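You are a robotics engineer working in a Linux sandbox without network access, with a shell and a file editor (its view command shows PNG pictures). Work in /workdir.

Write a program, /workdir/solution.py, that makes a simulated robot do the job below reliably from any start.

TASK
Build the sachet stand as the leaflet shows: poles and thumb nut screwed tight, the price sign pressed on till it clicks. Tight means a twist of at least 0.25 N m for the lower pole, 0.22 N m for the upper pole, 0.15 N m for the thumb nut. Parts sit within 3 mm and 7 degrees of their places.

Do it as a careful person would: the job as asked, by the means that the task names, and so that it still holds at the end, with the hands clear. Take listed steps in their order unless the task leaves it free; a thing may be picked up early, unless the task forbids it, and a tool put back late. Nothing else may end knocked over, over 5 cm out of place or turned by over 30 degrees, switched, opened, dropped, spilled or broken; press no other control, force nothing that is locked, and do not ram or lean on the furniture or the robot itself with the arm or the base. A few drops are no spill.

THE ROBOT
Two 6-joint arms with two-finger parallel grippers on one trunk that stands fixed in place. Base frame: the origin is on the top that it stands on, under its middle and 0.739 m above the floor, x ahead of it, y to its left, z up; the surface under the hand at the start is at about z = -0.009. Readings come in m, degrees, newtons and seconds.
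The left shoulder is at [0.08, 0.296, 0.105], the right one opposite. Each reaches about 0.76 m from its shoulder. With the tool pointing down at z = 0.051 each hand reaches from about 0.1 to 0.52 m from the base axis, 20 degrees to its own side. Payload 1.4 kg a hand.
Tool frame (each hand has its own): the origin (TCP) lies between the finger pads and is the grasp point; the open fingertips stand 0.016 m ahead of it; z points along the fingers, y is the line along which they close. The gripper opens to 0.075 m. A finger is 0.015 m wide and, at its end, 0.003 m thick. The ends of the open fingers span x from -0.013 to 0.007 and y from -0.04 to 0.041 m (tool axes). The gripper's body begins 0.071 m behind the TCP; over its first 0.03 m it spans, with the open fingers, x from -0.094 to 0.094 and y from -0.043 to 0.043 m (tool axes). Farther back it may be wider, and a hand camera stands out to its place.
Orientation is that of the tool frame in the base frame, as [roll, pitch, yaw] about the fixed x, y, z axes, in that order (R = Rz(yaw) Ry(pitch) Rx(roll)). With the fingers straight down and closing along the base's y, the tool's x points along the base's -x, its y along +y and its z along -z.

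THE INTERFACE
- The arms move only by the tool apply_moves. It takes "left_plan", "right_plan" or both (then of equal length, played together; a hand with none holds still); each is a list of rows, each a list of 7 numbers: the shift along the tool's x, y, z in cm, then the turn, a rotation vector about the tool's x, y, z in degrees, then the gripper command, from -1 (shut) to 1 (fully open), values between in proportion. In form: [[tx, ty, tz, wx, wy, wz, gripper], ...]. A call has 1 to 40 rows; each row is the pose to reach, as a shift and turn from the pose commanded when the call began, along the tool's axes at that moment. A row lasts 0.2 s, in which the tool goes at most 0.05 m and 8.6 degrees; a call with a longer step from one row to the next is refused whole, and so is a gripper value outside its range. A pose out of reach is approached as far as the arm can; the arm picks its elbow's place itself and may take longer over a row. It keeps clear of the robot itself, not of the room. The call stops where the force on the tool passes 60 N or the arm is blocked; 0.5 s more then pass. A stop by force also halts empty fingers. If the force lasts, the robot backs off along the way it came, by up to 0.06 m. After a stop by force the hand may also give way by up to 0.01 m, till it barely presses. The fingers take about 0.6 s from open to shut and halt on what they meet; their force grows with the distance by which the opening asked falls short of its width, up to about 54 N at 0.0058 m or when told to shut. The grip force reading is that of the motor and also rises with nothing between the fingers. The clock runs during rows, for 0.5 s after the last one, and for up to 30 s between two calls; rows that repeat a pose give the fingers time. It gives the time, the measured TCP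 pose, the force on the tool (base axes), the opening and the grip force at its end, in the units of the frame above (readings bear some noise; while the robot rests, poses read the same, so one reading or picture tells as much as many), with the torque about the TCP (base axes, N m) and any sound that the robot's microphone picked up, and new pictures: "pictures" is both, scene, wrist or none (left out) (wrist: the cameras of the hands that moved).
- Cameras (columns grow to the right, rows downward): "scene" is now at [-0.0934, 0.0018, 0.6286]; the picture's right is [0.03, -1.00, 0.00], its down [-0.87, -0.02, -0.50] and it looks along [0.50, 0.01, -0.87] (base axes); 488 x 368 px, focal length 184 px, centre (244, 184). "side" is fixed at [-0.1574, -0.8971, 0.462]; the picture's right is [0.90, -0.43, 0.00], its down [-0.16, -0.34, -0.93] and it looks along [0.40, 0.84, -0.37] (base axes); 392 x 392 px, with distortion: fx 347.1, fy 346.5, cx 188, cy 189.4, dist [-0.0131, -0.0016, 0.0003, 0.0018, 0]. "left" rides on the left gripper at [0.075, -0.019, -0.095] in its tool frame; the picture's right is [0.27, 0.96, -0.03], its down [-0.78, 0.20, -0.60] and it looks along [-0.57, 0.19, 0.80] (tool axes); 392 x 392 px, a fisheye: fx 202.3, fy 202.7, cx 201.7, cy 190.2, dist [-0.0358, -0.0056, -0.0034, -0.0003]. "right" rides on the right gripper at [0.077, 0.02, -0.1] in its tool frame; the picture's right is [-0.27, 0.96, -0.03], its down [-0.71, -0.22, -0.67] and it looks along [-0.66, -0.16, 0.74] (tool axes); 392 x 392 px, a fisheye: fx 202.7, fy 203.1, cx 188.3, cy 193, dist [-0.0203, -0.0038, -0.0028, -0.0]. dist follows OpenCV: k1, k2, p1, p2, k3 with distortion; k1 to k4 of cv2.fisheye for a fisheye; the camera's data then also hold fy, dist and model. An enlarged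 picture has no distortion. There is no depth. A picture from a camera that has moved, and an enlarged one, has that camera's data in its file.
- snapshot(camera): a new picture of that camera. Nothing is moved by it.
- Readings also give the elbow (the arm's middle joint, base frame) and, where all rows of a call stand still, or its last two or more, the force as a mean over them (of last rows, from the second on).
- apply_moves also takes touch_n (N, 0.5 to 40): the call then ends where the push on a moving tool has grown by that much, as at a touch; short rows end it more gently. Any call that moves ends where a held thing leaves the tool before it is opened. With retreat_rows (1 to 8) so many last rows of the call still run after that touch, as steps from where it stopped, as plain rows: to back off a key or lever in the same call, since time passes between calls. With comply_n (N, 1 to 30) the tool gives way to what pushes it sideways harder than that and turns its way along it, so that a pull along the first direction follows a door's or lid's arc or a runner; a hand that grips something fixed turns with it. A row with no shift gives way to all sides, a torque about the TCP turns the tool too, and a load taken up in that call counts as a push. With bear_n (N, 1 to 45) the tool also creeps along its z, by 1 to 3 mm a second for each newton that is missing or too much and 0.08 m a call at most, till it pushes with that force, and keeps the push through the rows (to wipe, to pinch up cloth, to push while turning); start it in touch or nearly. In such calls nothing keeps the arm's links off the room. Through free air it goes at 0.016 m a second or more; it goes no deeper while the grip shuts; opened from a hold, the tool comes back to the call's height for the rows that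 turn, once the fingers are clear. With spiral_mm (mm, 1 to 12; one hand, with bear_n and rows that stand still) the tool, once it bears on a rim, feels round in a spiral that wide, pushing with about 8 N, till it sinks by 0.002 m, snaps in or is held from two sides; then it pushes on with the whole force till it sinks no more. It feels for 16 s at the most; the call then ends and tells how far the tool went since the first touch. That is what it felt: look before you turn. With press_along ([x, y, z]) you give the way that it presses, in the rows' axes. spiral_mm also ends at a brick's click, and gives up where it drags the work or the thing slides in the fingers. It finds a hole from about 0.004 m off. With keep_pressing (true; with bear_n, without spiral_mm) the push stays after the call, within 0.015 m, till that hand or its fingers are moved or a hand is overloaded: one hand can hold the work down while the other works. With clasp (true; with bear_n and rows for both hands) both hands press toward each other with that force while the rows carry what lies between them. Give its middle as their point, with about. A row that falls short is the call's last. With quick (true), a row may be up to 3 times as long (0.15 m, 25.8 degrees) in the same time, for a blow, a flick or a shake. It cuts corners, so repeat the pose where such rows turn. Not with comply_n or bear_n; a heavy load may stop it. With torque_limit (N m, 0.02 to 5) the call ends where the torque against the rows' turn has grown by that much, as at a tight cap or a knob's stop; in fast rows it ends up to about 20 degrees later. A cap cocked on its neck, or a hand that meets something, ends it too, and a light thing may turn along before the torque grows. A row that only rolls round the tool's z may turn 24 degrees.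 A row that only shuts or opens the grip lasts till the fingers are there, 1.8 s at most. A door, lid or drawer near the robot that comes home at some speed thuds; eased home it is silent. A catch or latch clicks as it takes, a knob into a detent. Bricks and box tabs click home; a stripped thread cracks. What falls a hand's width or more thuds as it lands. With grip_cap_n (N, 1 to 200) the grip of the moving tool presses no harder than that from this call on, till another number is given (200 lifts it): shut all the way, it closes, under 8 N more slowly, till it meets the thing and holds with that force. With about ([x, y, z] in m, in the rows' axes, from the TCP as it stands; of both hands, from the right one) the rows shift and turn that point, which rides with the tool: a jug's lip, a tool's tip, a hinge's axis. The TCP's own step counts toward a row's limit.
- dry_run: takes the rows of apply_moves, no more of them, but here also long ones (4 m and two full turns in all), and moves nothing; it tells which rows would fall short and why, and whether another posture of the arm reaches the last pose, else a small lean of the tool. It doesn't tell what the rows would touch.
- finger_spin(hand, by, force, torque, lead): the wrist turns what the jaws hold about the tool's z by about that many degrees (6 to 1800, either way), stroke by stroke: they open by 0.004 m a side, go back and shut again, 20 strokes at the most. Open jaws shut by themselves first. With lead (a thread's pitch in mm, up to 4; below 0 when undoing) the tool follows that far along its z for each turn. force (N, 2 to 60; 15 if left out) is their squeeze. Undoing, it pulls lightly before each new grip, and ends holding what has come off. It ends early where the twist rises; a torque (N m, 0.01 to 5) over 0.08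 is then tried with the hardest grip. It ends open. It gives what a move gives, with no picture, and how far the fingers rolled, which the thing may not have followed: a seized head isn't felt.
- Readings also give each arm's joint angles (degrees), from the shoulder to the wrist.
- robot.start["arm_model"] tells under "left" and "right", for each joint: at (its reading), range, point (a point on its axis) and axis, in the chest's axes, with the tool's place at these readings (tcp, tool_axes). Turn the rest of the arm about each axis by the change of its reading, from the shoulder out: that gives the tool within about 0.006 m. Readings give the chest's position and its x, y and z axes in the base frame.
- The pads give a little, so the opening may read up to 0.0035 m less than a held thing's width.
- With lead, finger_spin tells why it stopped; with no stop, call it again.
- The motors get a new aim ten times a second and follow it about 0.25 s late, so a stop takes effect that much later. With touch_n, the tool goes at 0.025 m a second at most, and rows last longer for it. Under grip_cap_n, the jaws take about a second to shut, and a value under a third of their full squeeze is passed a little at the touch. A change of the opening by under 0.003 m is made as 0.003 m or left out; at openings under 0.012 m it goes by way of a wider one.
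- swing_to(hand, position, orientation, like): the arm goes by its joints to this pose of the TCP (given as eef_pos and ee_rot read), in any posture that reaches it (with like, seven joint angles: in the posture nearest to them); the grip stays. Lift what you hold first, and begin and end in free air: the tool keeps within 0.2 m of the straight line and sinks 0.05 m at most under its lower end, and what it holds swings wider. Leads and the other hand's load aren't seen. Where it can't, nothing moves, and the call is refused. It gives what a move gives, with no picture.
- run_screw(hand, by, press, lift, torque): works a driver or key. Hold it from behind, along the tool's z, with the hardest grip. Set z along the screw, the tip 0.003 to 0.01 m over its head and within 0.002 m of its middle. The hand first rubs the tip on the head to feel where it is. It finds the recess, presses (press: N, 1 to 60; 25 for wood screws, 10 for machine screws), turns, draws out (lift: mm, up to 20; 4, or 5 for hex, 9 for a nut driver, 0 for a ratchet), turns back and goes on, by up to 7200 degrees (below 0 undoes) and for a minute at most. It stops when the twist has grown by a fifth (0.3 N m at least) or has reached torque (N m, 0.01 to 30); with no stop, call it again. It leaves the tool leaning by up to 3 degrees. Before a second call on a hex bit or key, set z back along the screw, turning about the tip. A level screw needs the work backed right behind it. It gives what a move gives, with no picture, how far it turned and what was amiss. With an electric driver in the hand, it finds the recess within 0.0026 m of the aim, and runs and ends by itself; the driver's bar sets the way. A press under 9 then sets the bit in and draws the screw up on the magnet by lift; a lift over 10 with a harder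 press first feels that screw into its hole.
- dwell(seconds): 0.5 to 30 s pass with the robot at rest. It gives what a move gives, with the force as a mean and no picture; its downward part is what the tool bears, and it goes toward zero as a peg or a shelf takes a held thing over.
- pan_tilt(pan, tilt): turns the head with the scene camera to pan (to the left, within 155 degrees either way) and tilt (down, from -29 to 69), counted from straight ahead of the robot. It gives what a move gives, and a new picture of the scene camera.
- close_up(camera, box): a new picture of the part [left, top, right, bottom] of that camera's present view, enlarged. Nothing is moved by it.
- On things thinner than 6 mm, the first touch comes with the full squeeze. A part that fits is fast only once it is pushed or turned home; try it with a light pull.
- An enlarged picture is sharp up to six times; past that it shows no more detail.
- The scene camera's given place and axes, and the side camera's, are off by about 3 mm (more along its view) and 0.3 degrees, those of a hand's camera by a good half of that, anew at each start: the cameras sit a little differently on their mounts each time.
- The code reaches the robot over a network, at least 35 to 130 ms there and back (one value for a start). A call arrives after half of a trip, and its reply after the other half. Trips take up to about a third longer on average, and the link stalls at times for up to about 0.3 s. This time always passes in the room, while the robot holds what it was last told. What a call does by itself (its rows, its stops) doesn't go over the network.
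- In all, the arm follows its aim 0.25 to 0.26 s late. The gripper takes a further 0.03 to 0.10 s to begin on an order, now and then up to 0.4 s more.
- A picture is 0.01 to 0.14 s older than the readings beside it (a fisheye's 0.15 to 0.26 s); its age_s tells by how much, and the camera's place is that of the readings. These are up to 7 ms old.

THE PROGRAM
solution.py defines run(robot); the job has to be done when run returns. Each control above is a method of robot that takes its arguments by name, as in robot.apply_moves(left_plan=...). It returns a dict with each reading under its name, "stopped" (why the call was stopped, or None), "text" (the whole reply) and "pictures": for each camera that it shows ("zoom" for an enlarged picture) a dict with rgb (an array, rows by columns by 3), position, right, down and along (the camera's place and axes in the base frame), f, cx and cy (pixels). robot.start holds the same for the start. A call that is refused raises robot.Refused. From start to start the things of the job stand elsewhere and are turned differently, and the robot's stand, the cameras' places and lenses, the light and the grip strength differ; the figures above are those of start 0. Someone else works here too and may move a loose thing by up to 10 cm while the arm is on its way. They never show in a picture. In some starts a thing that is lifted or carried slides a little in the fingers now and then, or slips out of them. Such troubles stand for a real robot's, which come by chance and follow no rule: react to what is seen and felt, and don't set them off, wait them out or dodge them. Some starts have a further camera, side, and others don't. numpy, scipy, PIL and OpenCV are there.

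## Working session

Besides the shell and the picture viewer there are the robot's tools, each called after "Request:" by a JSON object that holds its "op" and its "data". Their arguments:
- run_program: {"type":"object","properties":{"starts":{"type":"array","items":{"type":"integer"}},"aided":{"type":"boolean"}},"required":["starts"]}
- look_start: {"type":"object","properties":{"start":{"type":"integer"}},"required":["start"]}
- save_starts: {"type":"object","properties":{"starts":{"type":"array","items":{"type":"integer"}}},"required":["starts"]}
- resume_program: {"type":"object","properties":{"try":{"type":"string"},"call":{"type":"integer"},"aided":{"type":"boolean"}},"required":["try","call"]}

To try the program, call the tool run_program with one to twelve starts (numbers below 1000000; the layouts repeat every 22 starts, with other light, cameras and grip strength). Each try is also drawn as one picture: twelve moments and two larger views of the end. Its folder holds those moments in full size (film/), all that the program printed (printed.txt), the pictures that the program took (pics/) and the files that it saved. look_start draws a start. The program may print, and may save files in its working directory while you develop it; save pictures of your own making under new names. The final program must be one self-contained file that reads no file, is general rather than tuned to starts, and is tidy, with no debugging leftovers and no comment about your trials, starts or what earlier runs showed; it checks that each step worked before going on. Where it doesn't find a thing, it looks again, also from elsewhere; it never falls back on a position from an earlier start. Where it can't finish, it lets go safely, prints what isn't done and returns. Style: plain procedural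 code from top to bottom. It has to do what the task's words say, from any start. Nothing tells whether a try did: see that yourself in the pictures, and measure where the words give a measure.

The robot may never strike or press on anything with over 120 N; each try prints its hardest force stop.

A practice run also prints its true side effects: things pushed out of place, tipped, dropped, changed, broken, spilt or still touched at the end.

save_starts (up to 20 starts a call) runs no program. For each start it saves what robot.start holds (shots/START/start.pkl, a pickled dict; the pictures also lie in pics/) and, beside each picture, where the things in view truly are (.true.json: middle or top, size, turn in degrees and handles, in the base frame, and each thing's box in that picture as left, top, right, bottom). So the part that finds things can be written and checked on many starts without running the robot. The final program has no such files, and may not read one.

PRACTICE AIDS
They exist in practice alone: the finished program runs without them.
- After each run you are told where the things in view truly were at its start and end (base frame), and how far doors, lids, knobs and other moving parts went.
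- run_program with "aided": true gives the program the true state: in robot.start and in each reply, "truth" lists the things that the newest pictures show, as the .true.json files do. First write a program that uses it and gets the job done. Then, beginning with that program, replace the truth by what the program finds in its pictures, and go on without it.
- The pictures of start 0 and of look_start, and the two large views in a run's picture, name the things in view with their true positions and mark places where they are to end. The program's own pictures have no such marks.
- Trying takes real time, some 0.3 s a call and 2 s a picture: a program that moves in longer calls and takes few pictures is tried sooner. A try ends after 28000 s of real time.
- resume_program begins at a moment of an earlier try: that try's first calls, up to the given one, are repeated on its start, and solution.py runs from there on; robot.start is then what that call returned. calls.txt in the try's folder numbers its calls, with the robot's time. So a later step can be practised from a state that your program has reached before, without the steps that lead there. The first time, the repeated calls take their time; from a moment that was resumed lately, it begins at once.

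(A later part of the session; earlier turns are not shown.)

```bash
cd /workdir && ls && wc -l src/* && ls runs | tail -20 && cat build.sh dv dev/e4.py dev/wrap.py
```

```text
__pycache__
build.sh
dev
dv
mont.py
pics
runs
shots
sim2
solution.py
src
start0
tmp
   19 src/a_head.py
  157 src/b_geometry.py
  159 src/c_estimate.py
  280 src/d_vision.py
  268 src/f_motion.py
  253 src/g_find.py
  328 src/g_handling.py
  482 src/h_steps.py
 1946 total
012_start0
013_start0
014_start0
015_start0
015_start2
015_start6
016_start0
016_start2
016_start6
017_start0
017_start2
017_start6
018_start0
018_start2
018_start3
018_start6
019_start11
019_start3
019_start7
019_start9
#!/bin/bash
# usage: build.sh [experiment file]
cd /workdir
if [ -z "$1" ]; then cat src/?_*.py > solution.py; else cat src/?_*.py dev/wrap.py "$@" > solution.py; fi
python -m py_compile solution.py && wc -l solution.py
#!/bin/bash
# dv run from to [pattern]
f=$(ls -d /workdir/runs/$1*|head -1)/dbg.txt
awk -v a=$2 -v b=$3 '{n=substr($1,2)+0; if ($1 ~ /^\[/) k=n; if (k>=a && k<=b) print}' $f | grep -E "${4:-.}" | sed -E "s/apply_moves \{'(l|r)[a-z]*_plan': /mv \1 /; s/  +/ /g; s/, /,/g; s/\[ /[/g; s/ \]/]/g; s/([^0-9])0\.([0-9])/\1.\2/g" | cut -c1-${5:-260}
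def rel(part, base):
    A, B = where(part), where(base)
    return np.round(np.r_[(A[:3, 3] - B[:3, 3]) / MM, (A[:2, 2] - B[:2, 2]) / DEG, wrapped(heading(A[:, 0]) - heading(B[:, 0]))], 1)
_attempt, _scan, _survey, _search = attempt, scan, survey, search
def attempt(step, what):
    robot, W.robot = W.robot, None; _pk.dump((D.calls, dict(vars(W))), open('ck_%04d.pkl' % D.calls, 'wb')); W.robot = robot
    ok = _attempt(step, what)
    if not ok: print('x', what, D.calls, end='; ')
    return ok
def scan(view, spots):
    robot, W.robot = W.robot, None; W.view = Record(**dict(vars(view), rgb=view.rgb.clip(0, 255).astype(np.uint8), slopes={})); _pk.dump((D.calls, dict(vars(W))), open('scan_%04d.pkl' % D.calls, 'wb')); W.robot = robot; del W.view
    return _scan(view, spots)
def survey():
    _survey(); compare(truth()); dbg('size', size(), 'table', W.table.pose[2, 3])
def search(part, *a):
    c = D.calls; tell(part.name); ok = _search(part, *a); D.searches = getattr(D, 'searches', 0) + 1
    if D.searches < 8: print('s', part.name, c, int(ok), end='; ')
    assert D.searches < 25
    return ok
def experiment(robot):
    _run(robot)

# ======== development wrapper ========
import pickle as _pk, time as _time, traceback as _tb, os as _os
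np.set_printoptions(precision=2, suppress=True, linewidth=170)
D = Record(calls=0, zooms=0, log=None, truth={}, fits=0, events=[], t0=_time.time())
NAMES={'stand foot':'foot','collar':'collar','slotted hub':'hub','hook arm':'hook','hub cover':'cover','lower pole':'lower pole','upper pole':'upper pole','thumb nut':'nut','price sign':'sign'}
def dbg(*a):
    if D.log is None: D.log = open('dbg.txt', 'w')
    print('[%d]' % D.calls, *a, file=D.log, flush=True)
_STD = ('t:', 'left_', 'right_', 'chest', 'head', 'left joints', 'right joints')
class Spy:
    def __init__(self, robot):
        self._r, self.start, self.Refused = robot, robot.start, robot.Refused
    def __getattr__(self, name):
        def call(**kw):
            try: r = getattr(self._r, name)(**kw)
            except self.Refused as e:
                dbg('REFUSED', name, e); raise
            D.calls += 1; D.zooms += name == 'close_up'
            if name not in ('close_up', 'snapshot', 'dry_run'):
                h = kw.get('hand') or ('left' if 'left_plan' in kw else 'right')
                extra = [l for l in r['text'].split('\n') if not l.startswith(_STD)]
                dbg('  ', name, {k: (len(v) if 'plan' in k else np.round(v, 2).tolist() if not isinstance(v, str) else v) for k, v in kw.items()}, 't', r['t'], r[h + '_eef_pos'], 'F', r[h + '_contact_force'], 'M', r[h + '_ft_torque'], 'w', r[h + '_grip_width'], r[h + '_grip_force'], *extra)
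                D.events.append(('move', D.calls, {k: v for k, v in r.items() if k not in ('pictures', 'text', 'truth')}, {a.name: a.aim for a in W.arms}, name, kw))
            if name == 'dry_run' and 'every' not in r['text']: dbg('DRY', r['text'][:300].replace('\n', ' '))
            if r.get('truth'): D.last = r['truth']
            return r
        return call
_match = match
def match(view, part, play, draws=0):
    fit = _match(view, part, play, draws)
    if fit is None:
        dbg('fit', view.camera.name, part.name, None); return fit
    H, m = measurement(view.camera, part, fit)
    g = gap(relation(part, view.camera)[0], fit.pose)
    txt = '%s %s sup %.2f sh %.2f sur %.0f' % (view.camera.name, part.name, fit.support, fit.share, surprise(H, m))
    dbg('fit', txt, 'mm', np.round(g[:3] / MM, 1), 'deg', np.round(g[3:] / DEG, 1))
    D.events.append(('fit', D.calls, view.camera.name, [p is part for p in W.parts].index(True) if any(p is part for p in W.parts) else -1, fit.pose, fit.rates, fit.misfit, fit.support, fit.share, size(), D.zooms - 1, part.name))
    if view.rgb.shape[1] < 500:
        im = np.clip(view.rgb * 1.3, 0, 255).astype(np.uint8)[..., ::-1].copy()
        for u, w in zip(fit.edges.pixels, fit.weight):
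            cv2.circle(im, tuple(np.round(u * 16).astype(int).tolist()), 12, (255, 255, 255) if w > 0.3 else (255, 0, 255), -1, cv2.LINE_AA, 4)
        cv2.putText(im, '%d %s' % (D.calls, txt), (2, 12), 0, 0.42, (0, 255, 255), 1, cv2.LINE_AA)
        D.fits += 1; cv2.imwrite('fit_%04d_%03d.jpg' % (D.calls, D.fits % 1000), im)
    return fit
def checkpoint(name):
    robot, W.robot = W.robot, None
    _pk.dump((D.calls, dict(vars(W))), open('ck_%s.pkl' % name, 'wb')); W.robot = robot
    dbg('CHECKPOINT', name); print(name[:5], D.calls, end='; ')
def restore(robot, path):
    D.base, state = _pk.load(open(path, 'rb')); vars(W).update(state); W.robot = robot; D.calls = D.base
    for p in W.parts: p.kind = KINDS[p.name]
    for a in W.arms: a.gripped = a.grip; a.barred = getattr(a, 'barred', [])
    W.random = np.random.default_rng(0)
def truth(name=None, camera='scene'):
    T = W.robot.snapshot(camera=camera).get('truth', [])
    return [t for t in T if name is None or NAMES.get(t['name']) in name]
def tell(*names):
    for t in truth(names): dbg('TRUTH', t['name'], t['centre'], 'yaw', t['yaw'], 'tilt', t['tilt'], t['foot_top_z'])
def tpose(t, sc):
    k = KINDS[NAMES[t['name']]]; R = turn('z', t['yaw'])
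    if t['tilt'] > 45: return shift(*t['centre'][:2], 0.0125 * sc) @ R @ turn('y', 90) @ shift(0, 0, -k.middle[2] * sc)
    return shift(*t['centre'][:2], 0) @ R @ shift(-k.middle[0] * sc, 0, 0)
def compare(T):
    for p in W.parts:
        c = carry(scaled(where(p)), p.kind.middle[None])[0]
        t = min([t for t in T if NAMES.get(t['name']) == p.name], key=lambda t: norm(c - t['centre']), default=None)
        if t and p.found: dbg('CMP', p.name, np.round((c - t['centre']) / MM, 1), 'yaw %.0f/%.0f' % (heading(where(p)[:, 0]), t['yaw']), 'tilt', t['tilt'])
_run = globals().get('run')
def run(robot):
    try: experiment(Spy(robot))
    except Exception: print(_tb.format_exc()[-200:]); dbg(_tb.format_exc())
    _pk.dump(D.events, open('events.pkl', 'wb')); print('calls', D.calls, 'real s', round(_time.time() - D.t0))
```

```bash
cd /workdir && cat src/a_*.py src/b_*.py src/c_*.py
```

```text
"""Builds the sachet stand: collar, two poles, hub, six hooks, cover, thumb nut and price sign.

One Kalman filter holds the poses of all parts together with the errors of both arms and of the cameras.
It is fed by fitting the parts' outlines to enlarged pictures. Poses are 4 x 4 matrices in metres,
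joint angles are in degrees, and the drawings of the parts and of the arm are in millimetres.
"""
import contextlib
import itertools
from types import SimpleNamespace as Record

import cv2
import numpy as np
from scipy.linalg import block_diag
from scipy.spatial import ConvexHull
from scipy.spatial.transform import Rotation

MM, DEG = 0.001, np.pi / 180
inverse, norm = np.linalg.inv, np.linalg.norm
W = Record()


# ---------------------------------------------------------------- geometry

def shift(x, y, z):
    T = np.eye(4)
    T[:3, 3] = x, y, z
    return T


def turn(axis, degrees):
    """Rotation about "x", "y" or "z"; an array of angles gives an array of poses."""
    angle = np.radians(degrees)
    i = "xyz".index(axis)
    j, k = (i + 1) % 3, (i + 2) % 3
    T = np.zeros(np.shape(angle) + (4, 4))
    T[..., i, i] = T[..., 3, 3] = 1
    T[..., j, j] = T[..., k, k] = np.cos(angle)
    T[..., k, j], T[..., j, k] = np.sin(angle), -np.sin(angle)
    return T


def pose_from(position, rotation):
    T = shift(*position)
    T[:3, :3] = rotation.as_matrix()
    return T


def carry(T, points):
    return points @ np.swapaxes(T[..., :3, :3], -1, -2) + T[..., None, :3, 3]


def nudged(T, step):
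    """T shifted by step[:3] and turned about its own origin by step[3:], both in its parent's axes."""
    moved = shift(*(T[:3, 3] + step[:3]))
    moved[:3, :3] = cv2.Rodrigues(np.array(step[3:6], float))[0] @ T[:3, :3]
    return moved


def gap(A, B):
    """The step that nudges A onto B."""
    return np.r_[B[:3, 3] - A[:3, 3], Rotation.from_matrix(B[:3, :3] @ A[:3, :3].T).as_rotvec()]


def heading(vector):
    return np.degrees(np.arctan2(vector[1], vector[0]))


def wrapped(degrees, period=360):
    return (degrees + period / 2) % period - period / 2


def solid(points, turned=False):
    """The convex body round the points (mm): its corners, its planes and its bounds."""
    corners = np.array(points, float) * MM
    return Record(corners=corners, planes=np.unique(ConvexHull(corners).equations.round(6), axis=0), turned=turned,
                  middle=(corners.min(0) + corners.max(0)) / 2, half=np.ptp(corners, axis=0) / 2)


def ring(radius, z, sides=48):
    angles = np.arange(sides + 1) * 2 * np.pi / sides
    return np.c_[radius * np.cos(angles), radius * np.sin(angles), np.full(sides + 1, z)]


def lathe(*profile, sides=48):
    return solid(np.vstack([ring(radius, z, sides)[1:] for radius, z in profile]), turned=True)


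def disc(radius, low, high, bevel=0.0, sides=48):
    return lathe((radius - bevel, low), (radius, low + bevel), (radius, high - bevel), (radius - bevel, high), sides=sides)


def block(xs, ys, zs, bevel=0.0):
    corners = np.array(list(itertools.product(xs, ys, zs)), float)
    inward = bevel * np.sign(corners.mean(0) - corners)
    return solid(np.vstack([corners + inward * (1 - keep) for keep in np.eye(3)]))


# ---------------------------------------------------------------- the arms

JOINT_RANGE = np.array([[-148, -88, 2, -88, -88, -118], [148, 118, 175, 88, 88, 118]])


def link_poses(base, q):
    """Turret, upper arm, forearm, wrist, neck and tool for the joint angles q (one set or many)."""
    turret = base @ turn("z", q[..., 0])
    upper = turret @ shift(0.02, 0, 0.105) @ turn("y", q[..., 1])
    fore = upper @ shift(0, 0, 0.264) @ turn("y", q[..., 2] - 90)
    wrist = fore @ shift(0.245, 0, 0.06) @ turn("y", q[..., 3] - 90)
    neck = wrist @ shift(0, 0, -0.074) @ turn("x", q[..., 4])
    tool = neck @ turn("z", q[..., 5]) @ shift(-0.044, 0, -0.1663) @ turn("y", 180)
    return turret, upper, fore, wrist, neck, tool


def joint_axes(links):
    """The six joints' directions and a point on each."""
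    frames = [(links[k], axis) for k, axis in ((0, 2), (1, 1), (2, 1), (3, 1), (4, 0), (4, 2))]
    return np.array([T[:3, axis] for T, axis in frames]), np.array([T[:3, 3] for T, _ in frames])


def joints_for(base, T):
    """Joint angles that put the tool at T (one pose or many); NaN where it is out of reach."""
    T = inverse(base) @ T
    neck = T[..., :3, 3] + T[..., :3, :3] @ [-0.044, 0, -0.1663]
    swing = np.degrees(np.arctan2(neck[..., 1], neck[..., 0]))
    M = turn("z", -swing) @ T @ turn("y", 180)
    pitch = np.arctan2(M[..., 0, 2], M[..., 2, 2])
    out = np.hypot(neck[..., 0], neck[..., 1]) + 0.074 * np.sin(pitch) - 0.02
    up = neck[..., 2] + 0.074 * np.cos(pitch) - 0.105
    upper, fore = 0.264, np.hypot(0.245, 0.06)
    cosine = (out ** 2 + up ** 2 - upper ** 2 - fore ** 2) / (2 * upper * fore)
    bend = np.arccos(np.where(np.abs(cosine) <= 1, cosine, np.nan))
    shoulder = np.arctan2(out, up) - np.arctan2(fore * np.sin(bend), upper + fore * np.cos(bend))
    elbow = bend + np.arctan2(0.06, 0.245)
    lean, roll = np.arcsin(np.clip(-M[..., 1, 2], -1, 1)), np.arctan2(M[..., 1, 0], M[..., 1, 1])
    return np.degrees(np.stack([swing * DEG, shoulder, elbow, pitch - shoulder - elbow + np.pi, lean, roll], -1))


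def joint_margin(q):
    """Degrees left to the nearest joint stop; negative beyond one or out of reach."""
    return np.nan_to_num(np.minimum(q - JOINT_RANGE[0], JOINT_RANGE[1] - q).min(-1), nan=-99)


def hand_solids(opening, margin):
    """Fingers and gripper body in the tool frame, for an opening and a margin in mm."""
    side = [(7, 16, 3), (-6, 16, 3), (-19, 0, 5), (-35, -20, 9), (-55, -40, 14), (7, -40, 18), (-85, -62, 22), (7, -62, 22)]
    fingers = [solid([(x + np.sign(x) * margin, sign * (opening / 2 + y), z + margin)
                      for x, z, thick in side for y in (-margin, thick + margin)]) for sign in (1, -1)]
    return fingers + [block((-95, 8 + margin), (-60, 60), (-85, -62))]


# ---------------------------------------------------------------- the kit

def kind(colour, solids, marks=(), bulk=()):
    """A part's drawing. The marks are edges within its upward faces; the bulk takes room but shows no useful edges."""
    corners = np.vstack([s.corners for s in solids])
    middle = (corners.min(0) + corners.max(0)) / 2
    return Record(colour=colour, solids=solids, bodies=[*solids, *bulk], marks=[np.array(line, float) * MM for line in marks],
                  corners=corners, middle=middle, radius=norm(corners - middle, axis=1).max(), height=corners[:, 2].max())


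T_SLOT = np.array([(28.7, -4.05), (23.8, -4.05), (23.8, -6.85), (15.3, -6.85), (15.3, 6.85), (23.8, 6.85), (23.8, 4.05), (28.7, 4.05)])
HUB_TOP = np.vstack([np.c_[T_SLOT, np.full(8, 22)], ring(29, 22)[2:7]])
HUES = {"red": (-2, 26), "yellow": (45, 24), "green": (130, 45), "blue": (220, 30)}
KINDS = {
    "foot": kind("white", [lathe((3.85, 32), (3.85, 40), (2.95, 42)), disc(5, 31.4, 32)], bulk=[disc(70, 0, 18), disc(5, 18, 32)]),
    "collar": kind("red", [disc(21, 0, 14, 0.85)], [ring(5.45, 14)]),
    "lower pole": kind("steel", [lathe((12.5, 0), (12.5, 72.9), (11.4, 74)), lathe((3.85, 74), (3.85, 82), (2.95, 84))], [ring(11.4, 74)]),
    "upper pole": kind("steel", [lathe((12.5, 0), (12.5, 73.1), (11.6, 74)), lathe((6.25, 74), (6.25, 104.1), (5.8, 104.6)),
                                 lathe((3.3, 104.6), (3.3, 125), (2.95, 126.7))], [ring(11.6, 74)]),
    "hub": kind("blue", [disc(29, 0, 22)], [ring(6.8, 22), *carry(turn("z", np.arange(6) * 60), HUB_TOP)]),
    "hook": kind("yellow", [block((-4, 4), (-6.6, 6.6), (0, 17.8), 0.4), block((0, 70), (-3.75, 3.75), (0, 17.8), 0.4),
                            block((63.5, 70), (-3.75, 3.75), (10, 26.5), 0.4)]),
    "cover": kind("green", [disc(29, 0, 8, 0.85)], [ring(6.8, 8)]),
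    "nut": kind("yellow", [disc(14, 0, 12, 0.5, 12)], [ring(4.4, 12)]),
    "sign": kind("red", [lathe((21.5, 0), (22.2, 0.7), (22.2, 31.1), (20.3, 33))]),
}


# ---------------------------------------------------------------- the estimate

def spread(shift_mm, turn_deg):
    """Standard deviations of a pose, each given as one number or as three."""
    return np.r_[np.broadcast_to(shift_mm, 3) * MM, np.broadcast_to(turn_deg, 3) * DEG]


def add_unknowns(sigmas):
    first = len(W.x)
    W.x, W.P = np.r_[W.x, np.zeros(len(sigmas))], block_diag(W.P, np.diag(np.square(sigmas)))
    return slice(first, len(W.x))


def add_frame(parent, pose, sigmas, **more):
    """A frame with an uncertain pose in its parent, which is another frame, an arm's tool or None (the base)."""
    W.frames.append(Record(parent=parent, pose=pose, slot=add_unknowns(sigmas), **more))
    return W.frames[-1]


def is_arm(frame):
    return hasattr(frame, "camera")


def size():
    """How large the kit is against its drawings."""
    return 1 + W.x[0]


def joint_errors(arm, q):
    """Matrix that turns the state into the joints' errors: offset, sag under load, backlash and a loose rest."""
    links = link_poses(arm.nominal, q)
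    hand = links[5][:3, 3] + links[5][:3, :3] @ [-0.044, 0, -0.11]
    axes, pivots = joint_axes(links)
    E = np.zeros((6, len(W.x)))
    E[:, arm.offset] = E[:, arm.loose] = np.eye(6)
    E[:, arm.sag] = np.diag(np.cross(hand - pivots, axes)[:, 2])
    E[:, arm.backlash] = np.diag(arm.sense)
    return E


def locate(frame):
    """A frame's pose in the base frame, and its twist about the base's origin per unit of the state."""
    if frame is None:
        return np.eye(4), np.zeros((6, len(W.x)))
    if is_arm(frame):
        E = joint_errors(frame, frame.q)
        base, J = locate(frame.base)
        links = link_poses(base, frame.q + E @ W.x)
        axes, pivots = joint_axes(links)
        return links[5], J + np.c_[np.cross(pivots, axes), axes].T @ E * DEG
    above, J = locate(frame.parent)
    T, R = above @ frame.pose, above[:3, :3]
    J[:, frame.slot] += np.block([[R, np.cross(T[:3, 3], R.T).T], [np.zeros((3, 3)), R]])
    return T, J


def where(frame):
    return locate(frame)[0]


def relation(frame, viewer):
    """The pose of a frame as another sees it, and the nudge of that pose per unit of the state."""
    (T, J), (V, K) = locate(frame), locate(viewer)
    J -= K
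    J[:3] += np.cross(J[3:].T, T[:3, 3]).T
    return inverse(V) @ T, np.r_[V[:3, :3].T @ J[:3], V[:3, :3].T @ J[3:]]


def doubt(frame, viewer):
    H = relation(frame, viewer)[1]
    return np.sqrt(np.abs(np.diag(H @ W.P @ H.T)))


def surprise(H, misfit):
    """Squared Mahalanobis length of a measurement whose rows have unit noise."""
    return misfit @ np.linalg.solve(H @ W.P @ H.T + np.eye(len(H)), misfit)


def absorb(H, misfit):
    """Kalman update with a measurement whose rows have unit noise."""
    gain = np.linalg.solve(H @ W.P @ H.T + np.eye(len(H)), H @ W.P).T
    keep = np.eye(len(W.x)) - gain @ H
    W.x, W.P = W.x + gain @ misfit, keep @ W.P @ keep.T + gain @ gain.T
    for frame in W.frames:
        frame.pose, W.x[frame.slot] = nudged(frame.pose, W.x[frame.slot]), 0


def slack(frame, sigmas):
    """Covariance of a move by these sigmas; what a hand holds turns about the fingertips."""
    root = np.diag(sigmas)
    if is_arm(frame.parent):
        root[:3, 3:] = np.cross(root[3:, 3:], frame.pose[:3, 3]).T
    return root @ root.T


def loosen(frame, sigmas):
    W.P[frame.slot, frame.slot] += slack(frame, sigmas)


def reset(frame, parent, pose, sigmas):
    frame.parent, frame.pose = parent, pose
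    W.P[frame.slot] = W.P[:, frame.slot] = 0
    loosen(frame, sigmas)


def attach(frame, parent, sigmas):
    """From now on the frame rides on this parent; it may have moved by the sigmas in the change."""
    frame.pose, H = relation(frame, parent)
    F = np.eye(len(W.x))
    F[frame.slot] = H
    frame.parent, W.P = parent, F @ W.P @ F.T
    loosen(frame, sigmas)


def note_joints(arm, q):
    """Take a new reading of the joints; what was known of the looseness of a joint fades as it turns."""
    moved = q - arm.q
    arm.q, arm.sense = q, np.clip(arm.sense + moved / 0.3, -1, 1)
    keep = np.ones(len(W.x))
    keep[arm.loose] = np.exp(-np.sqrt(np.abs(moved) / 25))
    W.x, W.P = W.x * keep, W.P * np.outer(keep, keep)
    W.P[arm.loose, arm.loose] += np.diag((1 - keep[arm.loose] ** 2) * LOOSE ** 2)


LOOSE = np.array([0.08, 0.09, 0.09, 0.12, 0.12, 0.12])
LYING = spread((2, 2, 0), (0, 0, 3))


def read_pose(reply, name):
    return pose_from(reply[name + "_eef_pos"], Rotation.from_euler("xyz", reply[name + "_ee_rot"], degrees=True))


def lens_pose(picture):
    return pose_from(picture["position"], Rotation.from_matrix(np.c_[picture["right"], picture["down"], picture["along"]]))


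def begin(robot):
    """Set up the estimate from the first readings."""
    W.robot, W.reply, W.frames, W.arms, W.scenery, W.clutter = robot, robot.start, [], [], [], []
    W.x, W.P, W.random = np.zeros(1), np.array([[0.04 ** 2]]), np.random.default_rng(0)
    W.table = add_frame(None, shift(0, 0, -0.005), spread((0, 0, 7), 0))
    W.parts = [add_frame(W.table, np.eye(4), LYING, name=name, kind=KINDS[name], found=False, faint=False, play=LYING, grasp=np.eye(4)) for name in [*KINDS] + ["hook"] * 5]
    pictures = robot.start["pictures"]
    W.head = add_frame(None, lens_pose(pictures["scene"]), spread(0, 0))
    W.scene = add_frame(W.head, np.eye(4), spread((3, 3, 5), 0.3), name="scene")
    for name, side in (("left", 1), ("right", -1)):
        arm = Record(name=name, side=side, nominal=shift(0.06, 0.3 * side, 0), aim=read_pose(robot.start, name),
                     sense=np.zeros(6), drag=np.zeros((2, 6)), grip=1.0, gripped=1.0, barred=[], opening=robot.start[name + "_grip_width"],
                     offset=add_unknowns([1.3, 1.2, 1.2, 3, 3, 3]), sag=add_unknowns([0, 1, 1, 1.3, 1.3, 1.3]),
                     backlash=add_unknowns([0.07] * 6), loose=add_unknowns(LOOSE))
        W.x[arm.sag], W.x[arm.backlash] = [0, 1.2, 0.6, 2.2, 2.2, 2.2], -0.1
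        arm.q = joints_for(arm.nominal, arm.aim)
        arm.base = add_frame(None, arm.nominal, spread((9, 7, 5), 0.5))
        arm.camera = add_frame(arm, inverse(arm.aim) @ lens_pose(pictures[name]), spread(2, 0.2), name=name)
        W.arms.append(arm)
    for camera in (W.scene, W.arms[0].camera, W.arms[1].camera):
        camera.lens = pictures[camera.name]
```

```bash
cd /workdir && cat src/d_*.py
```

```text
# ---------------------------------------------------------------- seeing

def developed(camera, picture):
    """An enlarged picture with its colour cast taken out."""
    rgb = picture["rgb"].astype(np.float32)
    grey = rgb[::4, ::4].reshape(-1, 3)
    grey = grey[(grey.min(1) > np.maximum(40, 0.68 * grey.max(1))) & (grey.max(1) < 240)]
    if len(grey) > 100:
        rgb *= np.median(grey.mean(1, keepdims=True) / grey, axis=0)
    return Record(camera=camera, rgb=rgb, f=picture["f"], centre=np.array([picture["cx"], picture["cy"]]) - 0.5, slopes={})


def pixels_of(view, points):
    return view.centre + view.f * points[:, :2] / np.maximum(points[:, 2:], 0.01)


def rays_of(view, pixels):
    return np.c_[(pixels - view.centre) / view.f, np.ones(len(pixels))]


def lens_pixels(camera, points):
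    """Where points, given in a camera's axes, lie in its whole picture."""
    lens, flat = camera.lens, np.maximum(np.hypot(points[:, 0], points[:, 1]), 1e-9)
    angle = np.minimum(np.arctan2(flat, points[:, 2]), 1.45)
    if lens.get("model") == "fisheye":
        out = angle * (1 + sum(k * angle ** (2 * n + 2) for n, k in enumerate(lens["dist"])))
    else:
        out = np.tan(angle)
    return [lens["cx"], lens["cy"]] + lens["f"] * points[:, :2] * (out / flat)[:, None]


def tint(rgb, colour):
    """How strongly each pixel has the colour, from 0 to about 1, whatever its brightness."""
    hue, saturation, value = cv2.split(cv2.cvtColor(rgb, cv2.COLOR_RGB2HSV))
    middle, width = HUES[colour]
    return saturation * value / (value + 25) * np.clip((width - np.abs(wrapped(hue - middle))) / 8, 0, 1)


def slopes(view, colour, shrink):
    """Downhill gradient of a colour's tint, or else of the brightness without its soft shades, in the picture made smaller."""
    key = colour if colour in HUES else "grey", shrink
    if key not in view.slopes:
        rgb = cv2.resize(view.rgb, None, fx=1 / shrink, fy=1 / shrink, interpolation=cv2.INTER_AREA)
        rgb = cv2.GaussianBlur(rgb, (0, 0), 0.9)
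        level = tint(rgb, colour) if colour in HUES else np.log(rgb.mean(2) + 25)
        slope = np.dstack([cv2.Sobel(level, -1, 1, 0), cv2.Sobel(level, -1, 0, 1)]) / -8
        if colour not in HUES:
            soft = cv2.GaussianBlur(slope, (0, 0), 3)
            slope -= np.clip(soft, np.minimum(slope, 0), np.maximum(slope, 0))
        view.slopes[key] = slope
    return view.slopes[key]


def response(view, edges, pixels, shrink):
    """Slope across each edge at its pixels (edges x tries x 2), and how much that looks like the edge (0 to 1)."""
    at = ((pixels + 0.5) / shrink - 0.5).astype(np.float32)
    slope = cv2.remap(slopes(view, edges.colour, shrink), at, None, cv2.INTER_LINEAR)
    if edges.mark.any():
        slope[edges.mark] = cv2.remap(slopes(view, "grey", shrink), at[edges.mark], None, cv2.INTER_LINEAR)
    across = slope[..., 0] * edges.normal[:, :1] + slope[..., 1] * edges.normal[:, 1:]
    falling, rising = {"white": (1, 0.5), "steel": (1, 1), "dark": (0.4, 1)}.get(edges.colour, (1, 0))
    weight = np.where(edges.mark[:, None], 1, np.where(across > 0, falling, rising)).astype(np.float32)
    floor = np.where(edges.mark | (edges.colour not in HUES), 0.005, 0.03).astype(np.float32)[:, None]
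    return np.abs(across) * weight, weight * (across ** 2 / (slope[..., 0] ** 2 + slope[..., 1] ** 2 + floor ** 2)) ** 1.5


def scaled(T):
    return T @ np.diag([size(), size(), size(), 1])


def entry_depth(planes, rays):
    """Depth at which each ray from the origin enters a convex body; infinite where it misses."""
    slope = rays @ planes[:, :3].T
    depth = -planes[:, 3] / np.where(slope == 0, 1e-12, slope)
    enters, leaves = np.where(slope < 0, depth, 0).max(1), np.where(slope >= 0, depth, np.inf).min(1)
    return np.where(enters < leaves, enters, np.inf)


def blockers(camera, spared):
    """The arms and the known parts, as (pose, bodies, colour)."""
    bodies = [(scaled(where(part)), part.kind.bodies, part.kind.colour) for part in W.parts if part.found and part is not spared]
    for arm in W.arms:
        links = link_poses(arm.base.pose, true_joints(arm, arm.q))
        bodies.append((links[5], hand_solids(round(arm.opening / MM), 1.5 if camera is arm.camera else 3), None))
        bodies += [(links[k], [body], None) for k, body in ARM_SOLIDS if k < 2 or camera is not arm.camera]
    return bodies


def screens(camera, part, seen_at):
    """What could hide the part from the camera: (planes in the camera's axes, whether it has the part's colour)."""
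    eye = inverse(where(camera))
    middle = carry(seen_at, part.kind.middle[None])[0]
    half = 1.5 * part.kind.radius * norm(middle) / middle[2] ** 2
    found = []
    for T, solids, colour in blockers(camera, part):
        for body in solids:
            corners = carry(eye @ T, body.corners)
            off = corners[:, :2] / np.maximum(corners[:, 2:], 0.001) - middle[:2] / middle[2]
            if (off.min(0) < half).all() and (off.max(0) > -half).all():
                found.append((body.planes @ inverse(eye @ T), colour == part.kind.colour))
    return found


def outline(view, shape, T, hiding, count):
    """About so many points on the visible edges of a shape that has the pose T in the camera's axes."""
    X, lines, owners = scaled(T), [], []
    for k, body in enumerate(shape.solids):
        corners = carry(X, body.corners)
        order = cv2.convexHull(pixels_of(view, corners).astype(np.float32), returnPoints=False)[:, 0]
        lines.append(corners[np.r_[order, order[0]]])
        owners += [k] * len(order)
    if T[:3, 2] @ carry(X, np.array([[0, 0, shape.height]]))[0] < -0.25 * norm(T[:3, 3]):
        lines += [carry(X, mark) for mark in shape.marks]
        owners += [-1] * sum(len(mark) - 1 for mark in shape.marks)
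    starts, ends = np.vstack([line[:-1] for line in lines]), np.vstack([line[1:] for line in lines])
    along = pixels_of(view, ends) - pixels_of(view, starts)
    length = norm(along, axis=1) + 1e-9
    marks = np.interp((np.arange(count) + 0.5) / count * length.sum(), np.r_[0, length.cumsum()], np.arange(len(length) + 1))
    k = marks.astype(int)
    points = starts[k] + (marks - k)[:, None] * (ends[k] - starts[k])
    normal, owner = along[k] @ [[0, -1], [1, 0]] / length[k, None], np.array(owners)[k]
    pixels = pixels_of(view, points)
    beside = rays_of(view, pixels + normal * (0.3 * MM * view.f / points[:, 2:]))
    own = np.ones(count, bool)
    for k, body in enumerate(shape.solids):
        depth = entry_depth(body.planes @ inverse(X), beside)
        alike = (owner >= 0) & (shape.colour in HUES)
        own &= (owner == k) | np.where(alike, np.isinf(depth), depth > points[:, 2] - 1.5 * MM)
    shown = own & ((pixels > 3) & (pixels < np.array(view.rgb.shape[1::-1]) - 4)).all(1)
    for planes, alike in hiding:
        depth = entry_depth(planes, beside)
        shown &= np.isinf(depth) if alike else depth > points[:, 2] - 1.5 * MM
    return Record(points=points[shown], pixels=pixels[shown], normal=normal[shown].astype(np.float32),
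                  mark=owner[shown] < 0, colour=shape.colour, share=shown.sum() / max(own.sum(), 1), whole=own.sum())


def best_shift(view, edges, covariance):
    """The shift in the picture, within three standard deviations, that lays the edges best on it, and its score."""
    reach = 3 * np.sqrt(np.diag(covariance))
    shrink = int(np.clip(reach.max() / 20, 1, max(1, np.ptp(edges.pixels, axis=0).max() / 25)))
    steps = [np.arange(-n, n + 1) * 1.5 * shrink for n in np.minimum(reach / (1.5 * shrink), 60).astype(int)]
    shifts = np.stack(np.meshgrid(*steps), -1).reshape(-1, 2)
    distance = ((shifts @ inverse(covariance)) * shifts).sum(1)
    shifts, distance = shifts[distance <= 9], distance[distance <= 9]
    score = response(view, edges, edges.pixels[:, None] + shifts, shrink)[1].mean(0) * (1 - 0.015 * distance)
    return shifts[score.argmax()], score.max()


def edge_rates(view, edges, origin):
    """Pixels by which each edge moves outward per nudge of its part, per change of size and per bloom of the outline."""
    points, normal = edges.points, edges.normal
    push = np.c_[normal, -(normal * points[:, :2]).sum(1) / points[:, 2]] * view.f / points[:, 2:]
    return np.c_[push, np.cross(points - origin, push), (push * (points - origin)).sum(1) / size(), ~edges.mark]


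def fit_edges(view, shape, T, covariance, hiding, window):
    """Pull a shape from the pose T onto the picture's edges, held by the covariance of its pose and size."""
    sizes, axes = np.linalg.eigh(block_diag(covariance, 0.7 ** 2))
    root, step, offsets = axes * np.sqrt(np.maximum(sizes, 0)), np.zeros(8), np.arange(-9, 10)
    for width in (window, max(window / 2, 2.5), 2.5, 1.5):
        pose, shrink, taken = nudged(T, step), max(1, round(width / 3)), np.r_[step[:6], 0, 0]
        edges = outline(view, shape, pose, hiding, 200)
        if len(edges.points) < 12:
            return None
        rates = edge_rates(view, edges, pose[:3, 3])
        tries = (rates @ (step - taken))[:, None] + offsets * shrink
        slope, like = response(view, edges, edges.pixels[:, None] + edges.normal[:, None] * tries[..., None], shrink)
        before, here, after = slope[:, :-2], slope[:, 1:-1], slope[:, 2:]
        like = like[:, 1:-1] * ((here >= before) & (here > after)) * np.sqrt(here / (slope.max(1, keepdims=True) + 1e-6))
        peaks = tries[:, 1:-1] + shrink * np.clip((after - before) / np.maximum(4 * here - 2 * before - 2 * after, 1e-6), -1, 1)
        for narrow in (1, 0.8, 0.65, 0.5):
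            weights = like * np.exp(-0.5 * ((peaks - (rates @ (step - taken))[:, None]) / (width * narrow)) ** 2)
            misfit, weight = peaks[np.arange(len(peaks)), weights.argmax(1)], weights.max(1)
            noise = np.hypot(0.4, 0.1 * MM * view.f / edges.points[:, 2].mean()) * np.sqrt(edges.whole / 16)
            A = rates @ root * np.sqrt(weight)[:, None] / noise
            step = root @ np.linalg.solve(A.T @ A + np.eye(8), A.T @ ((misfit + rates @ taken) * np.sqrt(weight) / noise))
    rows = np.c_[rates[:, [7]], rates[:, :7], misfit + rates[:, :6] @ (taken - step)[:6]] * np.sqrt(weight)[:, None] / noise
    rows = np.linalg.qr(np.r_[rows, np.eye(9)[:1] / 0.7], mode="r")[1:8, 1:]
    return Record(pose=nudged(T, step), rates=rows[:, :7], misfit=rows[:, 7], support=weight.mean(), share=edges.share,
                  edges=edges, weight=weight, found=edges.pixels + edges.normal * misfit[:, None])


def with_size(H):
    return np.r_[H, np.eye(1, len(W.x))]


def match(view, part, play, draws=0):
    """Fit a part that may have moved by its play, from its estimated pose and so many others near that."""
    T, H = relation(part, view.camera)
    H = with_size(H)
    covariance = 2 * H @ W.P @ H.T + H[:, part.slot] @ slack(part, play) @ H[:, part.slot].T
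    covariance += np.diag(np.r_[spread(0.3, 0.3), 0] ** 2)
    middle = carry(scaled(T), part.kind.middle[None])
    if middle[0, 2] < 0.03:
        return None
    hiding = screens(view.camera, part, T)
    cross = Record(points=np.repeat(middle, 2, 0), normal=np.eye(2), mark=np.ones(2, bool))
    rates = edge_rates(view, cross, T[:3, 3])[:, :7]
    scatter = rates @ covariance @ rates.T + np.eye(2)
    gain = covariance @ rates.T @ inverse(scatter)
    steps = np.random.default_rng(0).multivariate_normal(np.zeros(7), covariance, draws + 1, check_valid="ignore")
    steps[0], starts = 0, []
    for step in steps - steps @ rates.T @ gain.T:
        edges = outline(view, part.kind, nudged(T, step), hiding, 90)
        if len(edges.points) >= 8:
            moved, score = best_shift(view, edges, scatter)
            starts.append((score * edges.share ** 0.3, nudged(T, step + gain @ moved)))
    starts.sort(key=lambda start: -start[0])
    window = np.clip(np.sqrt(scatter.trace()) / 2, 3, 9)
    fits = [fit_edges(view, part.kind, pose, covariance, hiding, window) for _, pose in starts[:3]]
    return max(filter(None, fits), key=lambda fit: fit.support * fit.share ** 0.3, default=None)


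def measurement(camera, part, fit):
    """A fit as rows for the Kalman filter."""
    T, H = relation(part, camera)
    blur = fit.rates[:, :6] * spread(0.1 + 0.3 * norm(T[:3, 3]), 0.25)
    if part.kind.colour not in HUES:
        blur = np.c_[2 * blur, fit.rates[:, :3] @ carry(T, part.kind.middle[None])[0] * 0.02]
    whiten = inverse(np.linalg.cholesky(np.eye(7) + blur @ blur.T))
    return whiten @ fit.rates @ with_size(H), whiten @ (fit.misfit + fit.rates[:, :6] @ gap(T, fit.pose))


ARM_SOLIDS = [(0, disc(40, 0, 70, sides=12)), (0, block((-40, 57), (-43, 43), (68, 143))), (1, block((-40, 40), (-45, 45), (0, 305))),
              (2, block((-40, 280), (-42, 42), (-20, 100))), (3, block((-35, 85), (-35, 35), (-110, 35))),
              (5, block((-76, -12), (-32, 32), (-200, -85))), (5, block((-15, 105), (-35, 35), (-135, -95)))]
NEEDED = {"steel": 0.3, "white": 0.3, "blue": 0.38}


def judge(view, part, play=None, draws=0):
    """Measure a part in a picture. True if it is there, False if it is not, None if the picture can't tell."""
    play = part.play if play is None else play
    fit = match(view, part, play, draws)
    if fit is None or fit.share < 0.25:
        return None
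    if fit.support < NEEDED.get(part.kind.colour, 0.45):
        return False
    H, misfit = measurement(view.camera, part, fit)
    if surprise(H, misfit) > 22:
        before = W.P.copy()
        loosen(part, play)
        if surprise(H, misfit) > 45:
            W.P = before
            return False
    absorb(H, misfit)
    return True


def close_up(camera, points, margin):
    """An enlarged picture round points given in the camera's axes, or None if they are out of its view."""
    if np.median(points[:, 2] / norm(points, axis=1)) < 0.5:
        return None
    pixels, whole = lens_pixels(camera, points), np.array(camera.lens["rgb"].shape[1::-1])
    border = margin * camera.lens["f"] / norm(points.mean(0))
    middle, half = (pixels.min(0) + pixels.max(0)) / 2, np.maximum(np.ptp(pixels, axis=0) / 2 + border, whole / 12)
    if (middle < 0).any() or (middle > whole).any():
        return None
    box = np.r_[np.maximum(middle - half, 0), np.minimum(middle + half, whole)].astype(int).tolist()
    return developed(camera, W.robot.close_up(camera=camera.name, box=box)["pictures"]["zoom"])


def in_sight(camera, part):
    """The share of a part's edges that nothing known hides from the camera."""
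    T = relation(part, camera)[0]
    middle = carry(scaled(T), part.kind.middle[None])[0]
    if middle[2] < 0.5 * norm(middle):
        return 0
    blank = Record(f=200, centre=np.array([350, 350]), rgb=np.empty((700, 700, 0)))
    return outline(blank, part.kind, T, screens(camera, part, T), 60).share


def look(camera, part, play=None, draws=0):
    """Take a picture of a part and measure it; the answer is that of judge."""
    if in_sight(camera, part) < 0.25:
        return None
    margin = 3 * MM + 2.5 * max(doubt(part, camera)[:2].max(), (part.play if play is None else play)[:3].max())
    view = close_up(camera, carry(scaled(relation(part, camera)[0]), part.kind.corners), margin)
    return view and judge(view, part, play, draws)
```

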